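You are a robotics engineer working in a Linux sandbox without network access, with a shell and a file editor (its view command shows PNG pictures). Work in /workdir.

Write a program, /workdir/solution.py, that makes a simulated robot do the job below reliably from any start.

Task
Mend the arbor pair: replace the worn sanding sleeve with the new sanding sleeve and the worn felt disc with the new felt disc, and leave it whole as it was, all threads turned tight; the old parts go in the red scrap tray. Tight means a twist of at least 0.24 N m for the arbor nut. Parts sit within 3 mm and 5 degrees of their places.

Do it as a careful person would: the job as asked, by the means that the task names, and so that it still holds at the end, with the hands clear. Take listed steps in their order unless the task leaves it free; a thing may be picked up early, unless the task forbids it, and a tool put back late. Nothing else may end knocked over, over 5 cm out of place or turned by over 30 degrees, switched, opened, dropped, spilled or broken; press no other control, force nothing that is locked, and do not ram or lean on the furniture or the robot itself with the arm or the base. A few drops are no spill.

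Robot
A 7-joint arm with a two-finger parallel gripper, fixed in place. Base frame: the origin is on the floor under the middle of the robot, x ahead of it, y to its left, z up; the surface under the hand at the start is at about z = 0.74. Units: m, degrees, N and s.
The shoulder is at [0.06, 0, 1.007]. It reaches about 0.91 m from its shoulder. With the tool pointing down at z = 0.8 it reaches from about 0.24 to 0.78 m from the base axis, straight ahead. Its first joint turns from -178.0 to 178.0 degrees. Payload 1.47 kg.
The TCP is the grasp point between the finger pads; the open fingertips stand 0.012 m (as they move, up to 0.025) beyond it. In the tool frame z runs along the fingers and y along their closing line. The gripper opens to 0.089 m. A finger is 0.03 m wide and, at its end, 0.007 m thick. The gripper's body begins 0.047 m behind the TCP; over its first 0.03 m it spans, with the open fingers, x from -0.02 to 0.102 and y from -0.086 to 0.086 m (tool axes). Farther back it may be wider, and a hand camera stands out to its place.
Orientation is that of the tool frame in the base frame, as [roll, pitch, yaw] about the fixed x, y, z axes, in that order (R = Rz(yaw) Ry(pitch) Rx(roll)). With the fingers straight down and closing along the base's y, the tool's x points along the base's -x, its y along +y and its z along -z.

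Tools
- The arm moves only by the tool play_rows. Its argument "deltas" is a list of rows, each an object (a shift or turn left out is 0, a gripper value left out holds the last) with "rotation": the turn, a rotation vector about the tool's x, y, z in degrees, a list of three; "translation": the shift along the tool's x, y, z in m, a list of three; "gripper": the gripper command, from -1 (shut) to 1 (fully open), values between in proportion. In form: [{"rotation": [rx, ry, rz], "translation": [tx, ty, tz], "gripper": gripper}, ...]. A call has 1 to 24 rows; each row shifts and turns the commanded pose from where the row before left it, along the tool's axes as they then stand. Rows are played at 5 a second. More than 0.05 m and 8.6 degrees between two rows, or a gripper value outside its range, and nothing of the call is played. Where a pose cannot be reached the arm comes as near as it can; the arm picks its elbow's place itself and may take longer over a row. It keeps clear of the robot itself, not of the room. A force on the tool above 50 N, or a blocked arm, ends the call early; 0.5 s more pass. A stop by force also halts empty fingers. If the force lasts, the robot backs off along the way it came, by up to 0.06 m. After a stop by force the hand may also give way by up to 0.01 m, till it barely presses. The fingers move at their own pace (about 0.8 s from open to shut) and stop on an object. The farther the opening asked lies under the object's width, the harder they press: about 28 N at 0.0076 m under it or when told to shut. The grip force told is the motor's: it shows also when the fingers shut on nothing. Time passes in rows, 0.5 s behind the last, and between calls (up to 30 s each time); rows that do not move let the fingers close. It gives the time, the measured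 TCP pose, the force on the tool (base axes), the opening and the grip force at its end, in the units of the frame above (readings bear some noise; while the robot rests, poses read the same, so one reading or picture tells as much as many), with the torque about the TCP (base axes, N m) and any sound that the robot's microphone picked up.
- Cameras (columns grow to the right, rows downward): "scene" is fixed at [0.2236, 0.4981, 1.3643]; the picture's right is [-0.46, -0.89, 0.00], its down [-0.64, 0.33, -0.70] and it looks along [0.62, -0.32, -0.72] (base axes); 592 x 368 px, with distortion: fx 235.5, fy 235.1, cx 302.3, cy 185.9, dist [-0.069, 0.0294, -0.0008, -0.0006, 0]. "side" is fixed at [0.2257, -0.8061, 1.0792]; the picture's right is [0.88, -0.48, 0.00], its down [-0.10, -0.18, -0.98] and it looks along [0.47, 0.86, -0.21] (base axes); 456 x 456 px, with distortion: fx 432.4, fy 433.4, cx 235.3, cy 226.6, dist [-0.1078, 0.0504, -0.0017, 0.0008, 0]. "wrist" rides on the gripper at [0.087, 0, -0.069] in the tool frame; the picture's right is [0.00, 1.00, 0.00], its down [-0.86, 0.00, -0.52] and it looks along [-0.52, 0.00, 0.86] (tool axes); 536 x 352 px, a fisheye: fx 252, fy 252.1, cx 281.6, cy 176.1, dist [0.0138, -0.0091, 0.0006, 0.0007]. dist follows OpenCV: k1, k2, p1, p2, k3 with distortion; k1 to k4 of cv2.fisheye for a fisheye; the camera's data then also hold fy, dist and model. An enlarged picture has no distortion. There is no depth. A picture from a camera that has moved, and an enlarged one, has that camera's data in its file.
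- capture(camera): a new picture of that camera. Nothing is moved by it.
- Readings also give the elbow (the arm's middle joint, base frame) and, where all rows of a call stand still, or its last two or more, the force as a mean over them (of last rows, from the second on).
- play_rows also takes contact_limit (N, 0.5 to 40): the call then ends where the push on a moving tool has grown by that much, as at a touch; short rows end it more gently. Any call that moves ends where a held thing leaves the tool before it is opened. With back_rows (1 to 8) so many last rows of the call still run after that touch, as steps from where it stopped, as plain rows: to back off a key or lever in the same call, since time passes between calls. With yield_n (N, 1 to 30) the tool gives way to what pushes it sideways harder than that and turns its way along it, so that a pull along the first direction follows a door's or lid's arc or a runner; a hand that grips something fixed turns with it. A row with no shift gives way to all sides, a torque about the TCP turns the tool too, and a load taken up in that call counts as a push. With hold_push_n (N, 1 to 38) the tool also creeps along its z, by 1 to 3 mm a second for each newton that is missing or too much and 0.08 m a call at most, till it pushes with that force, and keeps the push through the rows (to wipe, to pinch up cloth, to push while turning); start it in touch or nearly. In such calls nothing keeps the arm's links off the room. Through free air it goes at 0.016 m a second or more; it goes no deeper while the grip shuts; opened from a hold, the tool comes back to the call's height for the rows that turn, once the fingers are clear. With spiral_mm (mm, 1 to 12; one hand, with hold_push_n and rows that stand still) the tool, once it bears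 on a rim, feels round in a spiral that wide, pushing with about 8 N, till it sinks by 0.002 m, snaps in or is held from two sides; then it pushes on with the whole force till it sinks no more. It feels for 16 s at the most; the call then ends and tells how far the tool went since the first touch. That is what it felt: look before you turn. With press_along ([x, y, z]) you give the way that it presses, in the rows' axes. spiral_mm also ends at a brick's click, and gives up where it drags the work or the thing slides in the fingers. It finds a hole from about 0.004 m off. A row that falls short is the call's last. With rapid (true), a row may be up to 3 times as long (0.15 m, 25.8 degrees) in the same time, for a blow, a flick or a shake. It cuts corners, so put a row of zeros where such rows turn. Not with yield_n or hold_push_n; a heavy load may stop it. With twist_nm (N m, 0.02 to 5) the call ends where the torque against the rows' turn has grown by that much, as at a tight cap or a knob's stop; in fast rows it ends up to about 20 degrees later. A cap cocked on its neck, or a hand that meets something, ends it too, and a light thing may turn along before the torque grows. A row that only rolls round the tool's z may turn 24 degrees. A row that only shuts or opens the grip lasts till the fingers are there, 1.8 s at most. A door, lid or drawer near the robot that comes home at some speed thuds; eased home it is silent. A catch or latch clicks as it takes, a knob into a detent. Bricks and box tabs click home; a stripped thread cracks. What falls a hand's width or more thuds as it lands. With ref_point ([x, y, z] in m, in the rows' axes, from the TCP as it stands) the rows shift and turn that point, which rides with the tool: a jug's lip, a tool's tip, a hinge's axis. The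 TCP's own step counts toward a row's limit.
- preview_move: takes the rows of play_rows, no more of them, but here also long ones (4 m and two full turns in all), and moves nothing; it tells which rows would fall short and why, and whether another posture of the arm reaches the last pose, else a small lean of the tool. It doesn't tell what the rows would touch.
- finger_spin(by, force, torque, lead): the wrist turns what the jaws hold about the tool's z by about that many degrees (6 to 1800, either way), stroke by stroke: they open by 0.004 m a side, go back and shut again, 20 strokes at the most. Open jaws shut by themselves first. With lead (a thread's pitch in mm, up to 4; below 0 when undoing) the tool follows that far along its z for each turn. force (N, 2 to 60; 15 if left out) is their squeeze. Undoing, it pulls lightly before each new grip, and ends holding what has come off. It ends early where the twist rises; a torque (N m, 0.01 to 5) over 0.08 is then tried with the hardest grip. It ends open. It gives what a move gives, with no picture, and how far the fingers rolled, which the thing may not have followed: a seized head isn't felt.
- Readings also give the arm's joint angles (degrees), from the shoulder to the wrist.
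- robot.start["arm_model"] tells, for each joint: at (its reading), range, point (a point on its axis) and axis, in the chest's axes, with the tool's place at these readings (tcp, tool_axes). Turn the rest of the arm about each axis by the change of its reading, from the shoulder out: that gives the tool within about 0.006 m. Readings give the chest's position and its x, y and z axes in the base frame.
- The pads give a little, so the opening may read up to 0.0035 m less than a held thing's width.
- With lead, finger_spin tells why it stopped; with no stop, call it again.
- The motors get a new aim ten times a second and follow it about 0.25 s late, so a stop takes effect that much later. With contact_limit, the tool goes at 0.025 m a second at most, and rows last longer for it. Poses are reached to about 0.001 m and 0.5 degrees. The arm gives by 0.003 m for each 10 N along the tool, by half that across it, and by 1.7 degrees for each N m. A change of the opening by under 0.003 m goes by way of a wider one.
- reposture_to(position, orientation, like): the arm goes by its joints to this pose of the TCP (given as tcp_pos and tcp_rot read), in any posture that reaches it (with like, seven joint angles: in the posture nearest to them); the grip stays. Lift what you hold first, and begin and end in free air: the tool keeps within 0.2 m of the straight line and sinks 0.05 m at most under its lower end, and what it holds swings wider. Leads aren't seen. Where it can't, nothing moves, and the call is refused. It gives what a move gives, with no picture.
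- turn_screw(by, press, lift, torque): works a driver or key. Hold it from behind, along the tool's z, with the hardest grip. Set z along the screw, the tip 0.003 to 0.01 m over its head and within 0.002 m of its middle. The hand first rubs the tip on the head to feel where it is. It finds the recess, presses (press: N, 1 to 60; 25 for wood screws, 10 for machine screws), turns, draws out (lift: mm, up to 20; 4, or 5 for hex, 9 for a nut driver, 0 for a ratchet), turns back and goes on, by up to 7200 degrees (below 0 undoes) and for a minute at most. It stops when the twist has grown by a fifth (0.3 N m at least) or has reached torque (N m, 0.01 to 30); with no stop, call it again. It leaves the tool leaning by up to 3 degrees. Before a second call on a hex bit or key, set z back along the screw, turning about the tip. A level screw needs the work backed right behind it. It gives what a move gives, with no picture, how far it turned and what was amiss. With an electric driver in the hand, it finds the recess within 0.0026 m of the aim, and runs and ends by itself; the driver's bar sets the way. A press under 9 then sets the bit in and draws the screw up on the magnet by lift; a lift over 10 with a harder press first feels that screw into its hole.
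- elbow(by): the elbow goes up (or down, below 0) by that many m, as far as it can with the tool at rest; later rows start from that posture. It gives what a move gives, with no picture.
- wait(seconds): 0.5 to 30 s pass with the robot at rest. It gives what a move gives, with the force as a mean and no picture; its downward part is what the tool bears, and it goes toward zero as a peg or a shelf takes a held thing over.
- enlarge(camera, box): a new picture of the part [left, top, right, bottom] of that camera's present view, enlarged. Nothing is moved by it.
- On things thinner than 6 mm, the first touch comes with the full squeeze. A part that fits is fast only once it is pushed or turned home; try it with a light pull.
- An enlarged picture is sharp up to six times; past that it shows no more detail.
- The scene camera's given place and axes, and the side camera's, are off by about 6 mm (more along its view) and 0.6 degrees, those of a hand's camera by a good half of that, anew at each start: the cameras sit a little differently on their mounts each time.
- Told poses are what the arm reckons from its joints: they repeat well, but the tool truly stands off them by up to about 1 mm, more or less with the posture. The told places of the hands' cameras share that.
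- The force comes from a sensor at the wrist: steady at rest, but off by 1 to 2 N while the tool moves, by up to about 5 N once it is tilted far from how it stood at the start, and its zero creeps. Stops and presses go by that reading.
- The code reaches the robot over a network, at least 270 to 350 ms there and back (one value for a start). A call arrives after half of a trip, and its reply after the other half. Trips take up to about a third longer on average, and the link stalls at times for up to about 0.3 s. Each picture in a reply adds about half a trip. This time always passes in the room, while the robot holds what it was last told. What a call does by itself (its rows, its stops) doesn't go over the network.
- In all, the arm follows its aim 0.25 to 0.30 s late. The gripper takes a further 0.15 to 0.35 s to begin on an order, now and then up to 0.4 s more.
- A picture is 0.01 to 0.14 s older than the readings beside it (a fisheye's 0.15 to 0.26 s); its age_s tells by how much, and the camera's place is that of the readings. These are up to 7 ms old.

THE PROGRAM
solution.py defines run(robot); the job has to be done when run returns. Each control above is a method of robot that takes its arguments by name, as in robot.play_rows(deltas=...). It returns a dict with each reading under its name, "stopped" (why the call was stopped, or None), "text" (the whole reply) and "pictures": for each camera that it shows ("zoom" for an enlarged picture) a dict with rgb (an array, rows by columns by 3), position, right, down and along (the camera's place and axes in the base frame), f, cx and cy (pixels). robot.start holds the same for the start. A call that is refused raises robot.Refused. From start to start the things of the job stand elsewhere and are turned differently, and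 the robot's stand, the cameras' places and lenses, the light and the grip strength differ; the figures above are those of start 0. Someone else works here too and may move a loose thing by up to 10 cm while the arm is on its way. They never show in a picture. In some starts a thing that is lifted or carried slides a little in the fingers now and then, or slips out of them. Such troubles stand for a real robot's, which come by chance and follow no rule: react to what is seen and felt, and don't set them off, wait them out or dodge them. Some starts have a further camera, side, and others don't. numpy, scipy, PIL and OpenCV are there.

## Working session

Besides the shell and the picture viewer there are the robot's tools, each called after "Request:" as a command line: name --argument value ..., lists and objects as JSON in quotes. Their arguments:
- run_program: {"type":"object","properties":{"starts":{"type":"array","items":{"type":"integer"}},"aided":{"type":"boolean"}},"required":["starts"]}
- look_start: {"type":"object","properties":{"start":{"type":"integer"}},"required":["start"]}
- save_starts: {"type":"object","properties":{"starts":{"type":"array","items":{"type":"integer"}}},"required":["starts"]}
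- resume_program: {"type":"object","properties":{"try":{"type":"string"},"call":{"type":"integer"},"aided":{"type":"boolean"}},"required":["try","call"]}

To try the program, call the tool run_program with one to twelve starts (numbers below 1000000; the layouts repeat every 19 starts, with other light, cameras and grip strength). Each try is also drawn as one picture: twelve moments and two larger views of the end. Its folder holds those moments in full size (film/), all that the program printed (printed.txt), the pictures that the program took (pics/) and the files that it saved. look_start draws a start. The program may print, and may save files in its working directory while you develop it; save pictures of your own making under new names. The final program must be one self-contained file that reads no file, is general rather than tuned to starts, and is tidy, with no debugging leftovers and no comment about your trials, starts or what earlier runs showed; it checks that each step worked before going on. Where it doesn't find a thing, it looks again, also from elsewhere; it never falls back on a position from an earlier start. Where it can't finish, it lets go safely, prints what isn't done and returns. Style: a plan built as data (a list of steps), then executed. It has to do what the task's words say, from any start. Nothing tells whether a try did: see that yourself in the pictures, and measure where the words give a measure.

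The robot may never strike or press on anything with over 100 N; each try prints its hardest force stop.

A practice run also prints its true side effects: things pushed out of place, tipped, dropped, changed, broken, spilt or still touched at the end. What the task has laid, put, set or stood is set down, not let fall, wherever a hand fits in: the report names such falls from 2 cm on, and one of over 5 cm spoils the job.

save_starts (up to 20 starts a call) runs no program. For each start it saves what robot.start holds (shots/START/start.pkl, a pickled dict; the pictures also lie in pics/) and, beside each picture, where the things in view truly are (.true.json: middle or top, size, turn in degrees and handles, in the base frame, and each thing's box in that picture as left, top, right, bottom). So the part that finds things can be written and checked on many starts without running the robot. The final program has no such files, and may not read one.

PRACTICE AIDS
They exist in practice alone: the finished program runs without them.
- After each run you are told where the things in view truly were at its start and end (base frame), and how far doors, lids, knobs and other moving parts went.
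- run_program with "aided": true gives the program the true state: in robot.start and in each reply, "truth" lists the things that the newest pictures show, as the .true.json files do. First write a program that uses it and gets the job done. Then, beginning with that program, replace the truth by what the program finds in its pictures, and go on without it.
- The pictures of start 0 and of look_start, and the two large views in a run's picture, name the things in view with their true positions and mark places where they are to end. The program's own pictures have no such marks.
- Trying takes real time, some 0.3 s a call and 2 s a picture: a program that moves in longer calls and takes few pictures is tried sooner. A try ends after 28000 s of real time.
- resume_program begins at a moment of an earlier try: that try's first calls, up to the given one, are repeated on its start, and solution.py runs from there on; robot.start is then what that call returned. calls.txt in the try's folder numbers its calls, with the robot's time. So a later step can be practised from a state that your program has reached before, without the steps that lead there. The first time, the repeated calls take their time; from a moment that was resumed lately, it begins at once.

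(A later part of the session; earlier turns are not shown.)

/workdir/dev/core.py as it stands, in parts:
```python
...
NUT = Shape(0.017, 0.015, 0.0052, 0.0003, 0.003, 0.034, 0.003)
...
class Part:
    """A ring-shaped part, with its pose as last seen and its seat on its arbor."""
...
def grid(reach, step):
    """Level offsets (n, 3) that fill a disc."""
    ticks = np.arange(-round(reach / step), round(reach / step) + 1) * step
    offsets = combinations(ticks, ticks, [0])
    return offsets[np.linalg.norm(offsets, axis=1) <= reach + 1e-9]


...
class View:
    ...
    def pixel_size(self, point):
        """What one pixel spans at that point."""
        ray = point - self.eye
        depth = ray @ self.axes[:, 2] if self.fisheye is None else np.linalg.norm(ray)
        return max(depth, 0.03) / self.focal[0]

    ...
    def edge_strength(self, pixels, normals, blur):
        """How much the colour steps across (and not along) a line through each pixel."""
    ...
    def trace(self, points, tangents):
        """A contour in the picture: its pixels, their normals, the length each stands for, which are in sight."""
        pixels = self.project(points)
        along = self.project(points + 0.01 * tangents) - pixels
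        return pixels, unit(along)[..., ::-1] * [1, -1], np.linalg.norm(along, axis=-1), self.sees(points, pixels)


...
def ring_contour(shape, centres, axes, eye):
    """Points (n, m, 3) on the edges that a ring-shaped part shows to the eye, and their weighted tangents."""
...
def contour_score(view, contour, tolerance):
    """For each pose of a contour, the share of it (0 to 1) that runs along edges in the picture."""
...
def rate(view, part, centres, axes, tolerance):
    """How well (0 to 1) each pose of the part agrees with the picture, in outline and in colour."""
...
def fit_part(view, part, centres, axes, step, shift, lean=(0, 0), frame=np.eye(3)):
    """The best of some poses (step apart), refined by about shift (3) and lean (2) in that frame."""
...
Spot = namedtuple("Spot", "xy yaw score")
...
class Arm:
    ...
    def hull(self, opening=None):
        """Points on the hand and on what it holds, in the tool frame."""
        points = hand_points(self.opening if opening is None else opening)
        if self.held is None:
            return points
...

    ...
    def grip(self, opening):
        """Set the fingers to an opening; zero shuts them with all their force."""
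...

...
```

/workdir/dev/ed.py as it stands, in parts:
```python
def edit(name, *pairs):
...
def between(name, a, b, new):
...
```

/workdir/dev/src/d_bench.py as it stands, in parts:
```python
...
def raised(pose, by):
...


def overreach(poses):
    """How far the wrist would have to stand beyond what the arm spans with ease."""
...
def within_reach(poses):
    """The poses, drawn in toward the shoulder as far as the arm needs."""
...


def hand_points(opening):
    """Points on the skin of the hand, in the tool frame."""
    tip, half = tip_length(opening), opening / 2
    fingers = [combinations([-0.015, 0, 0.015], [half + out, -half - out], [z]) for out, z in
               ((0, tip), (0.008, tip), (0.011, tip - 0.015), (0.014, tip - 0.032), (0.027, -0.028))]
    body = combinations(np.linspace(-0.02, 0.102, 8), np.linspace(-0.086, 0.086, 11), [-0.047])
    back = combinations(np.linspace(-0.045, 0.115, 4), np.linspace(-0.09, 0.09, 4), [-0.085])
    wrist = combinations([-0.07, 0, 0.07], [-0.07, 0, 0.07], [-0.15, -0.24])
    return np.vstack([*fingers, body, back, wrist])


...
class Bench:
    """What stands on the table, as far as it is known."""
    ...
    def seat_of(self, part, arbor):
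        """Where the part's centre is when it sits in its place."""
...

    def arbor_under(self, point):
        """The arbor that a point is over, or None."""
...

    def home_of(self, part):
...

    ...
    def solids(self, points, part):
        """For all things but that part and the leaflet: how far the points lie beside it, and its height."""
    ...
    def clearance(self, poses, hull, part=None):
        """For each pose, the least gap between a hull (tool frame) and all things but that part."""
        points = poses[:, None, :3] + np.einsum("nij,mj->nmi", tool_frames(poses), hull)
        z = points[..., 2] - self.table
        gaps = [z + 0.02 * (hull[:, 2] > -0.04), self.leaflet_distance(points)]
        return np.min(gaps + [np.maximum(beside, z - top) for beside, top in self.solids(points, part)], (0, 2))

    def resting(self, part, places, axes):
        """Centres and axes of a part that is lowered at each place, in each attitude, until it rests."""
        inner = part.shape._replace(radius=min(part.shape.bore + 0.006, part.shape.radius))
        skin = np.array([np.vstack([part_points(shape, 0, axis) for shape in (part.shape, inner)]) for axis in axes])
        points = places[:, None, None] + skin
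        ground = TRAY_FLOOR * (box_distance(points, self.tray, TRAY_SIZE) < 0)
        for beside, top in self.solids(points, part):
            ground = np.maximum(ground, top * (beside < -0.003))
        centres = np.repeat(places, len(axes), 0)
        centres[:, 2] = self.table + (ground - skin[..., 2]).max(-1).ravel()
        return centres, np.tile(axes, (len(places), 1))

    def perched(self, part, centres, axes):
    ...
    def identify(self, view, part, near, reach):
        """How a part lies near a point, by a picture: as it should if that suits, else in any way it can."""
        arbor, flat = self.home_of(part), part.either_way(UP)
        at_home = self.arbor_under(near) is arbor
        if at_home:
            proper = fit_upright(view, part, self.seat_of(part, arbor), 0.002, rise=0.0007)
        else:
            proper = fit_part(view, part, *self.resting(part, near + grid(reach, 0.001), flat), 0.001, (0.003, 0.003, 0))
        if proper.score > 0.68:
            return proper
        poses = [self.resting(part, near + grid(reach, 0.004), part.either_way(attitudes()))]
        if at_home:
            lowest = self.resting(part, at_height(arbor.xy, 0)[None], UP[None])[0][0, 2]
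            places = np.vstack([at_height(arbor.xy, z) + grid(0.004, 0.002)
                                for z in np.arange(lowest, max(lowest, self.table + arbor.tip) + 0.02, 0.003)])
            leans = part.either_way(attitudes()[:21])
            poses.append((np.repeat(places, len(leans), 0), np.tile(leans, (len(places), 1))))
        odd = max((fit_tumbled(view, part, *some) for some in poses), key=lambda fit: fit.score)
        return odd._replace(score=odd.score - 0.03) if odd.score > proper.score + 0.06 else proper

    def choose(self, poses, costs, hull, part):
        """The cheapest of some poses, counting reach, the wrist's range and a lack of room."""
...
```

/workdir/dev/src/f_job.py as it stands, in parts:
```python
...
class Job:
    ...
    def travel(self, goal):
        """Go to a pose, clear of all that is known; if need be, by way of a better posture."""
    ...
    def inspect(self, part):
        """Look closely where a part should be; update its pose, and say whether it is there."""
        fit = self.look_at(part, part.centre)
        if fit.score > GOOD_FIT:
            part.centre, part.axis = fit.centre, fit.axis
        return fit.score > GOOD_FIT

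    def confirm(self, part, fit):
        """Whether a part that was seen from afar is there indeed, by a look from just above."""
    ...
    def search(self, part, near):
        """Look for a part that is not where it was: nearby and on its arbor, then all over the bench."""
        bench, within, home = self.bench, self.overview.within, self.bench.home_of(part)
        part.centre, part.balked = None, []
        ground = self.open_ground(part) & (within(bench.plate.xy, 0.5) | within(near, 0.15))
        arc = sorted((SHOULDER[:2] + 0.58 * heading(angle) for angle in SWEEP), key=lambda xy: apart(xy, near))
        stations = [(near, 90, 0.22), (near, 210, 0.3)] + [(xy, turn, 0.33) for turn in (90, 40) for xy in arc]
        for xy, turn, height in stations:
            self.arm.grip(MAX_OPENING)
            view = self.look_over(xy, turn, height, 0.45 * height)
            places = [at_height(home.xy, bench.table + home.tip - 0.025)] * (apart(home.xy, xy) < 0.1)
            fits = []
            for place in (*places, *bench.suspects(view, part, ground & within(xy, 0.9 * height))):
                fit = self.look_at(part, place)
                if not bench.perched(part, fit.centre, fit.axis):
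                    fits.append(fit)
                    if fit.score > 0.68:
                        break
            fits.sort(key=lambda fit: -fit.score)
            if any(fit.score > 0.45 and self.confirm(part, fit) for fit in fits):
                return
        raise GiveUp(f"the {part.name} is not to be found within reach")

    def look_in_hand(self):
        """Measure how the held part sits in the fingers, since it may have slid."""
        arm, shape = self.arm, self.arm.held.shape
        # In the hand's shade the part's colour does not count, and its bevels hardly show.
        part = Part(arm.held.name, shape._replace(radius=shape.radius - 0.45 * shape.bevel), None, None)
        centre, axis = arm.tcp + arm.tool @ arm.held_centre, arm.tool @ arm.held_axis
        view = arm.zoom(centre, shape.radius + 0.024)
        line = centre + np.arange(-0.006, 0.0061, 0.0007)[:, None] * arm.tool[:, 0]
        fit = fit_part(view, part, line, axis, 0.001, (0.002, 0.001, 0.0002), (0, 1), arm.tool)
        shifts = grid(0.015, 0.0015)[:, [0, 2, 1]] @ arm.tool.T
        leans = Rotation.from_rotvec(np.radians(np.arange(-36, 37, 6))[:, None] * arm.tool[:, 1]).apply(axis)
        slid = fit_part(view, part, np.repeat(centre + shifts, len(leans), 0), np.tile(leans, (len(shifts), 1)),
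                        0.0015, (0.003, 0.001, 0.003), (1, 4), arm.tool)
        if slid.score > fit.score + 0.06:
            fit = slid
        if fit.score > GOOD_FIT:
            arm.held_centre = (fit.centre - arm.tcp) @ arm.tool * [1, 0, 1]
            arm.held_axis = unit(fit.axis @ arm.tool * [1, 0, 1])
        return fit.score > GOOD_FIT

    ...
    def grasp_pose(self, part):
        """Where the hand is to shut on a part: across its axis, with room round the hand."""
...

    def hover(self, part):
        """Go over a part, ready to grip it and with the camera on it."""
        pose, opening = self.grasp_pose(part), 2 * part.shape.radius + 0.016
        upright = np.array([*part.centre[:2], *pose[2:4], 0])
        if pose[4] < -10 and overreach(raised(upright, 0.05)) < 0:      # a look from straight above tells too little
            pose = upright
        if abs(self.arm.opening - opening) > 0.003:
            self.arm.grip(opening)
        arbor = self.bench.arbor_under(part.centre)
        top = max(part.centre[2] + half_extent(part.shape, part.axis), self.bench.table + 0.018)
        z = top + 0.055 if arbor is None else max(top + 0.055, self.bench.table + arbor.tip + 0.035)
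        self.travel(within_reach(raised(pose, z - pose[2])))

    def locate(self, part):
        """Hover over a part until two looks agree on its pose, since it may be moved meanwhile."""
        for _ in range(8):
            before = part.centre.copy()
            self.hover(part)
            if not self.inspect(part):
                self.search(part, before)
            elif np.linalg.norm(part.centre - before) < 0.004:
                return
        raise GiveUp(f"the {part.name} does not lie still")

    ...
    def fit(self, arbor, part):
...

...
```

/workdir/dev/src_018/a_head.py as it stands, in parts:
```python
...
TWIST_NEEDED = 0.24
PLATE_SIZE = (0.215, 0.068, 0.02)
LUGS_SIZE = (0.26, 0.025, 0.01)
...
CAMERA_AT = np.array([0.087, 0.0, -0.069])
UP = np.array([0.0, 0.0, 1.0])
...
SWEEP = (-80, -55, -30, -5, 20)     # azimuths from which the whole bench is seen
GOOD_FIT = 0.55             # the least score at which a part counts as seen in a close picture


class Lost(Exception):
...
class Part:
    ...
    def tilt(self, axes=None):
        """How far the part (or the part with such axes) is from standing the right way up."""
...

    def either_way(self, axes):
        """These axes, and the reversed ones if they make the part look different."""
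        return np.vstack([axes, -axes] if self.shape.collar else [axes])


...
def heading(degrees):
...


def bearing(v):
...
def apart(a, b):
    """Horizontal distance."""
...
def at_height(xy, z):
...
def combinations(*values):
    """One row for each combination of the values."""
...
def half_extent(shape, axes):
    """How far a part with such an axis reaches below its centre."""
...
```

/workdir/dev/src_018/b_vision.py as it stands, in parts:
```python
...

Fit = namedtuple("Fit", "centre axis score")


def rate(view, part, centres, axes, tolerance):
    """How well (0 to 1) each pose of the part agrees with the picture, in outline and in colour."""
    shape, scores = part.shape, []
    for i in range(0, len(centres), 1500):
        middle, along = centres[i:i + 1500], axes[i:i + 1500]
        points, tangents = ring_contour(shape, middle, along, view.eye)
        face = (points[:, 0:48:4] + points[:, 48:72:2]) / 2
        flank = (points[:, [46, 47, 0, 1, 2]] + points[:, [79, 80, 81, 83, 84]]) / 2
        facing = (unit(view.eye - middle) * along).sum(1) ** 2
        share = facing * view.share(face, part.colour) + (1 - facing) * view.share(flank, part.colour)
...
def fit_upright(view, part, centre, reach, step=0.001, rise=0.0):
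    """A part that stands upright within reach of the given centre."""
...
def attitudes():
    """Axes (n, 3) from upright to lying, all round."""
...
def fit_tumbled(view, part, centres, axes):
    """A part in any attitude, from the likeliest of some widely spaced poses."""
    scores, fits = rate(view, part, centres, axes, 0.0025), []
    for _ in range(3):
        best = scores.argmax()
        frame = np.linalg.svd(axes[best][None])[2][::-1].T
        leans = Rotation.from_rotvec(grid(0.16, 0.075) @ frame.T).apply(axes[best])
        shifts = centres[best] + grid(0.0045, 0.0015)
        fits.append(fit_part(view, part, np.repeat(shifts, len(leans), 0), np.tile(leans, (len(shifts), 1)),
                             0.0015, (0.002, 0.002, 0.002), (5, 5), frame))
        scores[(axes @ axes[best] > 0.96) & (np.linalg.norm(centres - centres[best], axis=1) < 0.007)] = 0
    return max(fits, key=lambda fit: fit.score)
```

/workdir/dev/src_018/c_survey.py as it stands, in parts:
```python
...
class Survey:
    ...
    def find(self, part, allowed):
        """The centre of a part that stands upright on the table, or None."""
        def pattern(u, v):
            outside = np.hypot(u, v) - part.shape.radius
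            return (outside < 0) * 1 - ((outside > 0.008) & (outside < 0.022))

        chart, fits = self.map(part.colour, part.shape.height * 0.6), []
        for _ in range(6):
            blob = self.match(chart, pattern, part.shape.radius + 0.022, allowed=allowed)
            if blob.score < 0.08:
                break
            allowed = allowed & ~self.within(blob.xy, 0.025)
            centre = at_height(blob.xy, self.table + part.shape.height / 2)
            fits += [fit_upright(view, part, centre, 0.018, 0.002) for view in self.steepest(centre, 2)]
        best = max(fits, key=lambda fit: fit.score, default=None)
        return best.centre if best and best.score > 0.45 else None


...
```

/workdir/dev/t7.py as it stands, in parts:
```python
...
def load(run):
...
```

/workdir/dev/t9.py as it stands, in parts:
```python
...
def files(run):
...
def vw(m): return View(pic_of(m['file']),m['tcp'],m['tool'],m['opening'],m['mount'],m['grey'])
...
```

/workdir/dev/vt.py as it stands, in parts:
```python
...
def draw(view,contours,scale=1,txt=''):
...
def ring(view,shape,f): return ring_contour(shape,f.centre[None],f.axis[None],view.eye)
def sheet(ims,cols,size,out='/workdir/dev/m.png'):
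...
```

```bash
cd /workdir && ls runs/019_start3/pics | tr '\n' ' ' | cut -c1-1500; echo; cat dev/t9.py | head -40; cat dev/t11.py
```

```text
000_scene.json 000_scene.png 000_side.json 000_side.png 000_wrist.json 000_wrist.png 006_wrist.json 006_wrist.png 008_wrist.json 008_wrist.png 011_wrist.json 011_wrist.png 013_wrist.json 013_wrist.png 016_wrist.json 016_wrist.png 019_zoom.json 019_zoom.png 021_zoom.json 021_zoom.png 024_zoom.json 024_zoom.png 026_zoom.json 026_zoom.png 029_zoom.json 029_zoom.png 032_zoom.json 032_zoom.png 044_zoom.json 044_zoom.png 114_wrist.json 114_wrist.png 115_zoom.json 115_zoom.png 116_zoom.json 116_zoom.png 119_zoom.json 119_zoom.png 122_zoom.json 122_zoom.png 136_zoom.json 136_zoom.png 138_zoom.json 138_zoom.png 152_zoom.json 152_zoom.png 155_zoom.json 155_zoom.png 169_zoom.json 169_zoom.png 171_zoom.json 171_zoom.png 183_wrist.json 183_wrist.png 184_zoom.json 184_zoom.png 185_zoom.json 185_zoom.png 186_zoom.json 186_zoom.png 187_zoom.json 187_zoom.png 191_wrist.json 191_wrist.png 192_zoom.json 192_zoom.png 193_zoom.json 193_zoom.png 196_zoom.json 196_zoom.png 200_wrist.json 200_wrist.png 201_zoom.json 201_zoom.png 202_zoom.json 202_zoom.png 203_zoom.json 203_zoom.png 204_zoom.json 204_zoom.png 207_zoom.json 207_zoom.png 211_wrist.json 211_wrist.png 212_zoom.json 212_zoom.png 213_zoom.json 213_zoom.png 214_zoom.json 214_zoom.png 215_zoom.json 215_zoom.png 218_wrist.json 218_wrist.png 219_zoom.json 219_zoom.png 220_zoom.json 220_zoom.png 221_zoom.json 221_zoom.png 222_zoom.json 222_zoom.png 226_zoom.json 226_zoom.png 229_wrist.json 229_wrist.png 230_zoom.json 230_zoom.png 233_wrist.json

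import sys,json,pickle,glob,time,os,collections
for f in ('a_head','b_vision','c_survey','d_bench'): exec(open(f'/workdir/dev/src/{f}.py').read())
_v=open('/workdir/dev/vt.py').read(); exec(_v[_v.index('def pic_of'):])
def files(run):
    fs=[f for f in glob.glob(run+'/pics/*.png') if not os.path.basename(f).startswith('000_')]
    return sorted(fs,key=lambda f:int(os.path.basename(f).split('_')[0]))
def recs(pat='016_*'):
    for run in sorted(glob.glob('/workdir/runs/'+pat)):
        fs=files(run)
        for r in pickle.load(open(run+'/recs.pkl','rb')):
            r['file']=fs[r['n']]; r['run']=run; yield r
def vw(m): return View(pic_of(m['file']),m['tcp'],m['tool'],m['opening'],m['mount'],m['grey'])
def bench_of(r):
    b=Bench(); s=r['bench']; b.table=s['table']; b.plate=Spot(*s['plate']); b.tray=Spot(*s['tray']); b.leaflet=s['leaflet'] and Spot(*s['leaflet'])
    for n,(xy,ps) in s['arbors'].items():
        b.arbors[n].xy=xy
        for k,(c,a) in ps.items(): b.arbors[n].parts[k].centre=c; b.arbors[n].parts[k].axis=a
    return b
exec(open('/workdir/dev/t9.py').read())
rng=np.random.default_rng(0); ims=[]; pos=[]; neg=[]; t0=time.time(); nims=[]
half=int(sys.argv[1])
for i,r in enumerate(recs()):
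    if r['kind']!='zoom' or (i//2)%2!=half: continue
    t=r['truth']; b=bench_of(r); part=b.arbors[r['key'][0]].parts[r['key'][1]]; v=vw(r); tc=np.array(t['centre'])
    if tc[2]<0.7: continue
    now=[x for x in r['things'] if x['name']==t['name'] and 'centre' in x]
    if now: t=min(now,key=lambda x:np.linalg.norm(x['centre']-tc)); 
    if np.linalg.norm(t['centre']-tc)>0.01: continue
    near=tc+np.r_[rng.uniform(-.008,.008,2),0]
    f=b.identify(v,part,near,0.02); tilt=min(t['tilt'],180-t['tilt'])
    e=np.linalg.norm(f.centre-t['centre'])*1000; pos.append(f.score)
    if e>5 or f.score<0.62 or abs(slant(f.axis)-tilt)>8:
        print(r['run'][-2:],t['name'],'tilt',tilt,'->',round(float(slant(f.axis))),'err',(f.centre-t['centre'])*1000,round(f.score,2))
        ims.append(draw(v,[ring(v,part.shape,f)],1,f"{t['name']} {f.score:.2f}"))
    # negatives: another part, which is far from here
    allp=[p for a in b.arbors.values() for p in a.parts.values() if p.name!=part.name and all(apart(x['centre'],tc)>0.07 for x in r['things'] if x['name']==p.name and 'centre' in x)]
    part.centre=None
    for p in rng.choice(allp,2,replace=False):
        f=b.identify(v,p,near,0.02); neg.append(f.score)
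        if f.score>0.5: print('   NEG',r['run'][-2:],p.name,'on',t['name'],round(f.score,2),round(float(slant(f.axis)))); nims.append(draw(v,[ring(v,p.shape,f)],1,f"NEG {p.name} {f.score:.2f}"))
print('pos',np.percentile(pos,[0,10,50]),len(pos),'neg',np.percentile(neg,[50,90,100]),len(neg),time.time()-t0)
pickle.dump((ims,nims),open(f'/tmp/ims{half}.pkl','wb'))
```

```bash
cd /workdir && cat > dev/pic.py <<'E'
import glob,os,sys
from PIL import Image
def pic(run,n):
    fs=sorted((f for f in glob.glob(f'/workdir/runs/{run}/pics/*.png') if not os.path.basename(f).startswith('000_')),key=lambda f:int(os.path.basename(f).split('_')[0]))
    ns=[int(l.split()[0]) for l in open(f'/workdir/runs/{run}/ev.txt') if ' . enlarge' in l or ' . capture' in l]
    return fs[ns.index(n)]
if __name__=='__main__':
    ims=[]
    for a in sys.argv[2:]:
        run,ns=a.split(':')
        ims+=[Image.open(pic(run,int(n))).convert('RGB').resize((320,320)) for n in ns.split(',')]
    W=Image.new('RGB',(320*min(4,len(ims)),320*((len(ims)+3)//4)))
    for i,im in enumerate(ims): W.paste(im,(i%4*320,i//4*320))
    W.save(sys.argv[1])
E
python3 dev/pic.py dev/m1.png 019_start3:158,161 019_start12:539,542 019_start17:427,434 019_start25:423,429
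```

```text
(no output)
```

View /workdir/dev/m1.png

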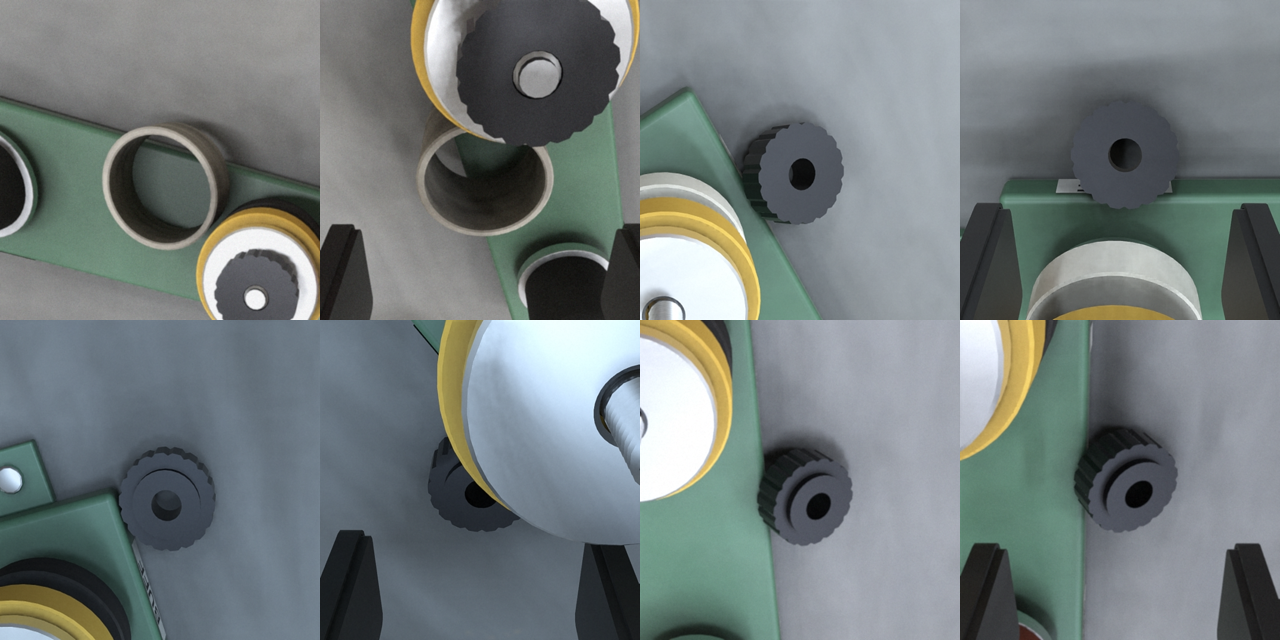

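```bash
cd /workdir && sed -n '/^def pic_of/,$p' dev/vt.py | head -40; cat > dev/t16.py <<'E'
exec(open('/workdir/dev/t9.py').read())
sys.path.insert(0,'/workdir/dev'); from pic import pic
def meta(run,n):
    f=pic(run,n); fs=files('/workdir/runs/'+run); i=fs.index(f)
    m=[m for m in pickle.load(open(f'/workdir/runs/{run}/meta.pkl','rb')) if m['n']==i][0]; m['file']=f; return m
if __name__=='__main__':
  ims=[]
  for run,n in (('019_start12',542),('019_start12',560),('019_start25',429),('019_start25',467)):
    m=meta(run,n); v=vw(m); c,a,s=max(m['fits'],key=lambda f:f[2]); part=Part('n',NUT,'dark',0)
    pts,tan=ring_contour(NUT,c[None],a[None],v.eye); px,nm,ln,seen=v.trace(pts,tan)
    blur=max(0.7,round(0.0004/v.pixel_size(c),1)); st=v.edge_strength(px,nm,blur); fd=(st/(st+0.08))[0]
    print(run,n,round(s,2),blur,[(round(float(ln[0,i:j].sum()/ln.sum()),2),round(float((fd[i:j]*ln[0,i:j]).sum()/(ln[0,i:j].sum()+1e-9)),2)) for i,j in ((0,48),(48,72),(72,92),(92,98),(98,104),(104,124))], contour_score(v,(pts,tan),0.0004),contour_score(v,(pts,tan),0.0008))
    im=np.clip(v.rgb*1.6,0,255).astype(np.uint8).copy(); k=640/im.shape[0]; im=cv2.resize(im,None,fx=k,fy=k)
    for p,f,l in zip(px[0],fd,ln[0]):
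        if l>0.02*ln.max(): cv2.circle(im,tuple(int(x) for x in p*k),2,(int(255*(1-f)),int(255*f),0),-1)
    cx,cy=(px[0].mean(0)*k).astype(int); ims.append(im[max(cy-160,0):cy+160,max(cx-160,0):cx+160])
  cv2.imwrite('/workdir/dev/m1.png',np.hstack([cv2.resize(i,(320,320)) for i in ims])[...,::-1])
E
python3 dev/t16.py
```

```text
def pic_of(png):
    p=json.load(open(png[:-4]+'.json')); p['rgb']=cv2.imread(png)[...,::-1].copy(); return p
def view_of(p,opening,mount=np.zeros(6),grey=np.array([146.,144,141])):
    A=np.array([p['right'],p['down'],p['along']],float).T
    M=np.array([[0,1,0],[-0.856,0,-0.517],[-0.517,0,0.856]]).T
    R=A@M.T; t=np.array(p['position'])-R@[0.0868,0,-0.0686]
    return View(p,t,R,opening,mount,grey)
def draw(view,contours,scale=1,txt=''):
    im=np.ascontiguousarray(view.rgb[...,::-1]).astype(np.uint8); im=cv2.resize(im,None,fx=scale,fy=scale,interpolation=cv2.INTER_CUBIC)
    for c in contours:
        px,n,_l,s=view.trace(*c)
        for q,ok in zip(px[0],s[0]): cv2.circle(im,tuple(int(round(((v+.5)*scale-.5)*8)) for v in q),10,(0,255,0) if ok else (0,0,255),-1,cv2.LINE_AA,3)
    cv2.putText(im,txt,(4,16),0,0.5,(0,255,255),1); return im
def ring(view,shape,f): return ring_contour(shape,f.centre[None],f.axis[None],view.eye)
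def sheet(ims,cols,size,out='/workdir/dev/m.png'):
    ims=[cv2.resize(i,(size,int(size*i.shape[0]/i.shape[1])),interpolation=cv2.INTER_AREA) for i in ims]; rows=[]
    for k in range(0,len(ims),cols):
        sub=ims[k:k+cols]; row=np.zeros((max(i.shape[0] for i in sub),size*cols,3),np.uint8)
        for j,i in enumerate(sub): row[:i.shape[0],j*size:(j+1)*size]=i
        rows.append(row)
    cv2.imwrite(out,np.vstack(rows))
np.set_printoptions(suppress=True,precision=2,linewidth=160)
019_start12 542 0.5 2.1 [(0.65, 0.29), (0.32, 0.9), (0.03, 0.59), (0.0, 0.0), (0.0, 0.0), (0.0, 0.0)] [0.5] [0.56]
019_start12 560 0.55 2.1 [(0.65, 0.37), (0.32, 0.9), (0.03, 0.6), (0.0, 0.26), (0.0, 0.26), (0.0, 0.0)] [0.55] [0.57]
019_start25 429 0.55 2.0 [(0.57, 0.67), (0.29, 0.22), (0.13, 0.71), (0.01, 0.72), (0.01, 0.79), (0.0, 0.0)] [0.55] [0.67]
019_start25 467 0.54 1.9 [(0.56, 0.66), (0.28, 0.23), (0.14, 0.56), (0.01, 0.61), (0.01, 0.71), (0.0, 0.0)] [0.54] [0.61]
```

View /workdir/dev/m1.png

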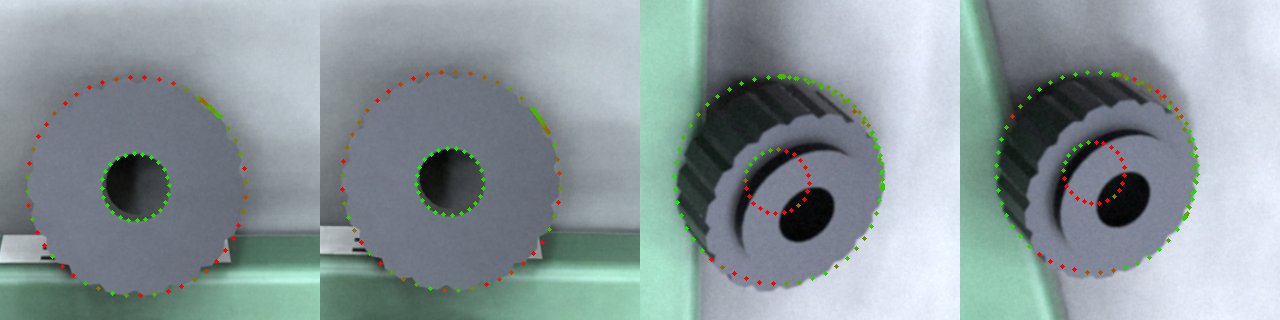

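```bash
cd /workdir && python3 - <<'E'
exec(open('/workdir/dev/ed.py').read())
edit('a_head.py','PLATE_SIZE = (0.215, 0.068, 0.02)','PLATE_SIZE = (0.215, 0.068, 0.014)')
edit('d_bench.py',
"""    wrist = combinations([-0.07, 0, 0.07], [-0.07, 0, 0.07], [-0.15, -0.24])
""",
"""    around, depth = combinations(range(0, 360, 45), np.linspace(-0.1, -0.24, 5)).T
    wrist = np.c_[0.065 * heading(around).T, depth]
""",
"""        return np.min(gaps + [np.maximum(beside, z - top) for beside, top in self.solids(points, part)], (0, 2))
""",
"""        sparse = 0.02 * (hull[:, 2] < -0.08)        # each of these points stands for a patch
        gaps += [np.maximum(beside - sparse, z - top) for beside, top in self.solids(points, part)]
        return np.min(gaps, (0, 2))
""")
E
cat > dev/t17.py <<'E'
__name__='x'; exec(open('/workdir/dev/t16.py').read())
import re
def bench_run(run):
    L=[l for l in open(f'/workdir/runs/{run}/ev.txt') if ' STOCK ' in l][-3:]
    b=Bench(); b.table=float(L[0].split()[4])
    for a,l in zip(b.arbors.values(),L[1:]):
        a.xy=np.array([float(x) for x in re.search(r'\[(.*?)\]',l).group(1).split()])/1000
    s,u=b.arbors.values(); b.plate=Spot((s.xy+u.xy)/2,bearing(s.xy-u.xy),1); b.tray=Spot(np.array([5.,5]),0,1)
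    return b
SH={'arbor nut':('sand','arbor nut'),'brass spacer':('sand','brass spacer'),'flange':('sand','flange')}
if 1:
  half=int(sys.argv[1]); res=[]; t0=time.time(); k=0
  for run in sorted(glob.glob('/workdir/runs/01[89]_*')):
    run=os.path.basename(run); b=bench_run(run); fs=files('/workdir/runs/'+run); last=None; cnt=collections.Counter()
    for m in pickle.load(open(f'/workdir/runs/{run}/meta.pkl','rb')):
        t=m['truth']
        if m['kind']!='inspect' or not t or not 12<t['tilt'] or apart(t['centre'],m['centre'])>0.008: continue
        key=(t['name'],tuple(np.round(t['centre'],2))); cnt[key]+=1
        if cnt[key]>2: continue
        k+=1
        if k%2!=half: continue
        m['file']=fs[m['n']]; v=vw(m); part=[p for a in b.arbors.values() for p in a.parts.values() if p.name==m['part']][0]
        if b.arbor_under(np.array(t['centre'])): continue
        part.axis=UP
        f=b.identify(v,part,np.array(t['centre'])+[.003,-.002,0],0.016); tl=float(part.tilt(f.axis)); tt=t['tilt'] if part.shape.collar else min(t['tilt'],180-t['tilt'])
        e=np.linalg.norm(f.centre-t['centre'])*1000; res.append((f.score,e,abs(tl-tt)))
        if f.score<0.6 or e>4 or abs(tl-tt)>10: print(run,m['n'],t['name'],'tilt',t['tilt'],'->',round(tl),'err',(f.centre-t['centre'])*1000,round(f.score,2),'was',round(max(x[2] for x in m['fits']),2))
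  print(len(res),np.percentile(res,[10,50,90],axis=0),time.time()-t0)
E
python3 dev/t17.py 0 > /tmp/o0 & python3 dev/t17.py 1 > /tmp/o1; wait; cat /tmp/o0 /tmp/o1
```

```text
018_start1 22 arbor nut tilt 27 -> 87 err [ 6.35 -9.49  4.27] 0.4 was 0.51
018_start25 85 arbor nut tilt 180 -> 0 err [0.67 1.61 0.7 ] 0.57 was 0.6
018_start25 87 arbor nut tilt 180 -> 0 err [0.72 1.53 0.7 ] 0.56 was 0.63
018_start25 89 arbor nut tilt 176 -> 5 err [ 0.04  2.38 -0.65] 0.59 was 0.62
018_start37 75 arbor nut tilt 142 -> 85 err [12.11 -2.65 13.59] 0.45 was 0.42
019_start1 18 arbor nut tilt 180 -> 0 err [-0.03  0.49  0.6 ] 0.6 was 0.68
019_start1 96 arbor nut tilt 90 -> 36 err [ 0.19  1.33 -1.61] 0.45 was 0.68
019_start12 89 arbor nut tilt 26 -> 22 err [-1.6  -0.56  0.75] 0.49 was 0.55
019_start17 61 flange tilt 18 -> 16 err [-2.25  2.01 -3.23] 0.75 was 0.77
019_start17 84 arbor nut tilt 180 -> 109 err [-1.38  7.82 11.04] 0.41 was 0.45
019_start25 86 arbor nut tilt 151 -> 31 err [ 1.28 -1.23 -1.65] 0.51 was 0.56
019_start37 24 worn sanding sleeve tilt 74 -> 67 err [ 3.6   2.3  -0.44] 0.68 was 0.75
29 [[  0.45   0.77   0.  ]
 [  0.71   1.65   1.66]
 [  0.84   5.98 173.2 ]] 16.223172903060913
018_start1 15 arbor nut tilt 27 -> 119 err [7.47 1.58 6.79] 0.27 was 0.27
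018_start35 18 arbor nut tilt 90 -> 90 err [3.51 2.51 0.36] 0.66 was 0.8
018_start35 33 worn sanding sleeve tilt 180 -> 0 err [ 0.06  2.05 -3.5 ] 0.76 was 0.83
018_start37 59 arbor nut tilt 142 -> 85 err [12.36 -2.93 12.31] 0.43 was 0.47
019_start1 19 arbor nut tilt 180 -> 0 err [-0.01  0.49  0.6 ] 0.6 was 0.66
019_start1 83 arbor nut tilt 180 -> 71 err [ 1.18 -0.67 11.86] 0.47 was 0.49
019_start12 78 arbor nut tilt 26 -> 22 err [-3.76  0.77  3.4 ] 0.47 was 0.5
019_start17 60 flange tilt 18 -> 16 err [-2.49  1.99 -3.03] 0.84 was 0.87
019_start17 77 arbor nut tilt 180 -> 83 err [2.26 6.41 8.16] 0.46 was 0.45
019_start25 85 arbor nut tilt 151 -> 31 err [ 1.44 -1.85 -0.71] 0.54 was 0.55
31 [[ 0.47  0.79  0.  ]
 [ 0.75  1.61  0.23]
 [ 0.84 10.22 96.52]] 15.244576692581177
```

```bash
cd /workdir && cat > dev/t18.py <<'E'
__name__='x'; src=open('/workdir/dev/t17.py').read(); exec(src[:src.index('if 1:')])
ims=[]
for run,n in (('019_start25',85),('019_start1',18),('019_start1',83),('019_start1',96),('018_start35',18),('019_start12',78)):
    b=bench_run(run); fs=files('/workdir/runs/'+run)
    m=[m for m in pickle.load(open(f'/workdir/runs/{run}/meta.pkl','rb')) if m['n']==n][0]; m['file']=fs[n]; v=vw(m); t=m['truth']; part=b.arbors['sand'].nut
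    way=np.radians(np.arange(0,360,8)); tl=np.radians(t['tilt']); axes=np.c_[np.sin(tl)*np.cos(way),np.sin(tl)*np.sin(way),np.cos(tl)+0*way]
    pl=np.array(t['centre'])+grid(0.003,0.001)
    f=fit_part(v,part,np.repeat(pl,len(axes),0),np.tile(axes,(len(pl),1)),0.001,(0.002,0.002,0.001),(2,2))
    g=b.identify(v,part,np.array(t['centre'])+[.003,-.002,0],0.016)
    co=lambda f: round(float(rate(v,part,f.centre[None],f.axis[None],0.0025)[0]),2)
    print(run,n,t['tilt'],'true-ish',round(f.score,2),co(f),f.axis,(f.centre-t['centre'])*1000,'found',round(g.score,2),co(g),g.axis)
    ims+=[draw(v,[ring(v,NUT,f)],1,'true')]
sheet(ims,6,213)
E
python3 dev/t18.py
```

```text
019_start25 85 151 true-ish 0.75 0.65 [ 0.48 -0.   -0.87] [ 0.8  -0.07  0.24] found 0.54 0.67 [ 0.18 -0.49  0.85]
019_start1 18 180 true-ish 0.69 0.78 [-0.01 -0.01 -1.  ] [0.12 0.59 0.62] found 0.6 0.85 [0. 0. 1.]
019_start1 83 180 true-ish 0.45 0.48 [-0.02  0.   -1.  ] [-0.54 -0.37  0.4 ] found 0.47 0.78 [-0.92  0.23  0.32]
019_start1 96 90 true-ish 0.64 0.69 [ 0.03  1.   -0.02] [-0.36 -0.42  0.03] found 0.45 0.72 [-0.12 -0.57  0.81]
018_start35 18 90 true-ish 0.78 0.77 [0.85 0.53 0.  ] [1.07 0.9  0.26] found 0.66 0.75 [-0.84 -0.55 -0.  ]
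019_start12 78 26 true-ish 0.5 0.61 [-0.43  0.03  0.9 ] [-1.04 -0.93  0.28] found 0.47 0.61 [-0.3  -0.21  0.93]
```

View /workdir/dev/m.png

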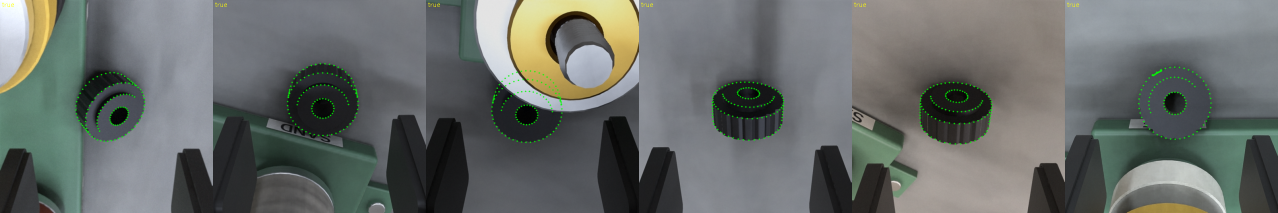

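```bash
cd /workdir && python3 - <<'E'
exec(open('/workdir/dev/ed.py').read())
edit('a_head.py',
'''        """These axes, and the reversed ones if they make the part look different."""
        return np.vstack([axes, -axes] if self.shape.collar else [axes])
''',
'''        """These axes and, as a second set, the reversed ones if they make the part look different."""
        return [axes, -axes] if self.shape.collar else [axes]
''')
between('d_bench.py','''        arbor, flat = self.home_of(part), part.either_way(UP)
''','''        return odd._replace(''',
'''        arbor = self.home_of(part)
        at_home = self.arbor_under(near) is arbor
        if at_home:
            proper = fit_upright(view, part, self.seat_of(part, arbor), 0.002, rise=0.0007)
        else:
            poses = [self.resting(part, near + grid(reach, 0.001), axes) for axes in part.either_way(UP[None])]
            proper = best_of(fit_part(view, part, *some, 0.001, (0.003, 0.003, 0)) for some in poses)
        if proper.score > 0.68:
            return proper
        poses = [self.resting(part, near + grid(reach, 0.003), axes) for axes in part.either_way(attitudes())]
        if at_home:
            lowest = self.resting(part, at_height(arbor.xy, 0)[None], UP[None])[0][0, 2]
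            places = np.vstack([at_height(arbor.xy, z) + grid(0.004, 0.002)
                                for z in np.arange(lowest, max(lowest, self.table + arbor.tip) + 0.02, 0.003)])
            poses += [pairings(places, leans) for leans in part.either_way(attitudes()[:21])]
        odd = best_of(fit_tumbled(view, part, *some) for some in poses)
''')
edit('b_vision.py',
'''Fit = namedtuple("Fit", "centre axis score")

''','''Fit = namedtuple("Fit", "centre axis score")


def best_of(fits):
    return max(fits, key=lambda fit: fit.score, default=None)


def pairings(centres, axes):
    """Each centre with each axis."""
    return np.repeat(centres, len(axes), 0), np.tile(axes, (len(centres), 1))

''',
'''    scores, fits = rate(view, part, centres, axes, 0.0025), []
    for _ in range(3):
''','''    scores, fits = rate(view, part, centres, axes, 0.0016), []
    for _ in range(5):
''',
'''        shifts = centres[best] + grid(0.0045, 0.0015)
        fits.append(fit_part(view, part, np.repeat(shifts, len(leans), 0), np.tile(leans, (len(shifts), 1)),
                             0.0015, (0.002, 0.002, 0.002), (5, 5), frame))
''','''        nearby = pairings(centres[best] + grid(0.0045, 0.0015), leans)
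        fits.append(fit_part(view, part, *nearby, 0.0015, (0.002, 0.002, 0.002), (5, 5), frame))
''',
'''    return max(fits, key=lambda fit: fit.score)
''','''    return best_of(fits)
''')
edit('c_survey.py','best = max(fits, key=lambda fit: fit.score, default=None)','best = best_of(fits)')
edit('d_bench.py',
'''        centres = np.repeat(places, len(axes), 0)
        centres[:, 2] = self.table + (ground - skin[..., 2]).max(-1).ravel()
        return centres, np.tile(axes, (len(places), 1))
''','''        centres, axes = pairings(places, axes)
        centres[:, 2] = self.table + (ground - skin[..., 2]).max(-1).ravel()
        return centres, axes
''')
edit('f_job.py',
'''        slid = fit_part(view, part, np.repeat(centre + shifts, len(leans), 0), np.tile(leans, (len(shifts), 1)),
                        0.0015, (0.003, 0.001, 0.003), (1, 4), arm.tool)
''','''        slid = fit_part(view, part, *pairings(centre + shifts, leans), 0.0015, (0.003, 0.001, 0.003), (1, 4), arm.tool)
''')
E
python3 dev/t17.py 0 > /tmp/o0 & python3 dev/t17.py 1 > /tmp/o1; wait; cat /tmp/o0 /tmp/o1
```

```text
018_start1 22 arbor nut tilt 27 -> 27 err [-0.03 -0.35  0.92] 0.58 was 0.51
018_start25 85 arbor nut tilt 180 -> 0 err [0.67 1.61 0.7 ] 0.57 was 0.6
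018_start25 87 arbor nut tilt 180 -> 8 err [0.41 2.67 2.33] 0.6 was 0.63
018_start25 89 arbor nut tilt 176 -> 6 err [ 0.01  2.6  -0.22] 0.59 was 0.62
018_start37 75 arbor nut tilt 142 -> 84 err [13.22 -3.19 13.94] 0.47 was 0.42
019_start12 89 arbor nut tilt 26 -> 25 err [-1.67 -0.28  1.37] 0.49 was 0.55
019_start17 61 flange tilt 18 -> 16 err [-2.11  2.33 -3.24] 0.74 was 0.77
019_start17 84 arbor nut tilt 180 -> 81 err [2.1  7.32 8.78] 0.43 was 0.45
29 [[  0.55   0.72   0.  ]
 [  0.72   1.36   0.23]
 [  0.84   3.76 113.21]] 27.804733276367188
018_start1 15 arbor nut tilt 27 -> 69 err [-7.75 -0.73  6.91] 0.34 was 0.27
018_start35 33 worn sanding sleeve tilt 180 -> 0 err [ 0.06  2.05 -3.5 ] 0.76 was 0.83
018_start37 59 arbor nut tilt 142 -> 85 err [12.24 -3.51 15.15] 0.42 was 0.47
019_start1 83 arbor nut tilt 180 -> 180 err [-0.34 -0.39  0.6 ] 0.45 was 0.49
019_start12 78 arbor nut tilt 26 -> 20 err [-2.13 -0.7   0.96] 0.48 was 0.5
019_start17 60 flange tilt 18 -> 16 err [-2.52  2.   -3.1 ] 0.84 was 0.87
019_start17 77 arbor nut tilt 180 -> 84 err [ 5.65  7.23 10.04] 0.4 was 0.45
31 [[0.45 0.79 0.  ]
 [0.76 1.45 0.04]
 [0.84 4.47 5.55]] 27.697985649108887
```

```bash
cd /workdir && python3 - <<'E'
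exec(open('/workdir/dev/ed.py').read())
between('f_job.py','    def hover(self, part):','    def locate(self, part):',
'''    def hover(self, part):
        """Go over a part, ready to grip it and with the camera on it."""
        bench, radius = self.bench, part.shape.radius
        pose, arbor = self.grasp_pose(part), bench.arbor_under(part.centre)
        if abs(self.arm.opening - 2 * radius - 0.016) > 0.003:
            self.arm.grip(2 * radius + 0.016)
        top = max(part.centre[2] + half_extent(part.shape, part.axis), bench.table + 0.018)
        pose[2] = top + 0.055 if arbor is None else max(top + 0.055, bench.table + arbor.tip + 0.035)
        turns = np.arange(-280, 281, 20)
        upright = combinations(*part.centre[:2], pose[2], pose[3] + turns, 0)
        if arbor is None and overreach(raised(upright[0], 0.05)) < 0:
            # Where the reach allows, the hand stands upright and turns so that nothing hides the part.
            face = grid(radius, 0.7 * radius) + (pose[2] - top) * UP
            sight = [CAMERA_AT + share * (face - CAMERA_AT) for share in (0.4, 0.55, 0.7, 0.85)]
            pose = bench.choose(upright, 0.1 * np.abs(turns), np.vstack([self.arm.hull(), *sight]), part)
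        self.travel(within_reach(pose))

''')
edit('f_job.py',
'''        if fit.score > GOOD_FIT:
            part.centre, part.axis = fit.centre, fit.axis
        return fit.score > GOOD_FIT

    def confirm''','''        same_tumble = part.tilt() > 8 and apart(fit.centre, part.centre) < 0.004 and fit.axis @ part.axis > 0.98
        seen = fit.score > (FAIR_FIT if same_tumble else GOOD_FIT)
        if seen:
            part.centre, part.axis = fit.centre, fit.axis
        return seen

    def confirm''',
'fit.score > 0.45 and self.confirm','fit.score > FAIR_FIT and self.confirm')
edit('c_survey.py','best.score > 0.45','best.score > FAIR_FIT')
edit('a_head.py','''in a close picture
''','''in a close picture
FAIR_FIT = 0.45             # enough where another look bears it out
''')
E
python3 - <<'E'
for f in ('a_head','b_vision','c_survey','d_bench'): exec(open(f'/workdir/dev/src/{f}.py').read())
print(grid(0.017,0.7*0.017), combinations(*np.array([1.,2.]),3.,np.arange(2),0))
E
dev/build.sh hook dev/drop.py
```

```text
[[-0.0119 -0.0119  0.    ]
 [-0.0119  0.      0.    ]
 [-0.0119  0.0119  0.    ]
 [ 0.     -0.0119  0.    ]
 [ 0.      0.      0.    ]
 [ 0.      0.0119  0.    ]
 [ 0.0119 -0.0119  0.    ]
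 [ 0.0119  0.      0.    ]
 [ 0.0119  0.0119  0.    ]] [[1. 2. 3. 0. 0.]
 [1. 2. 3. 1. 0.]]
1647 solution.py
```

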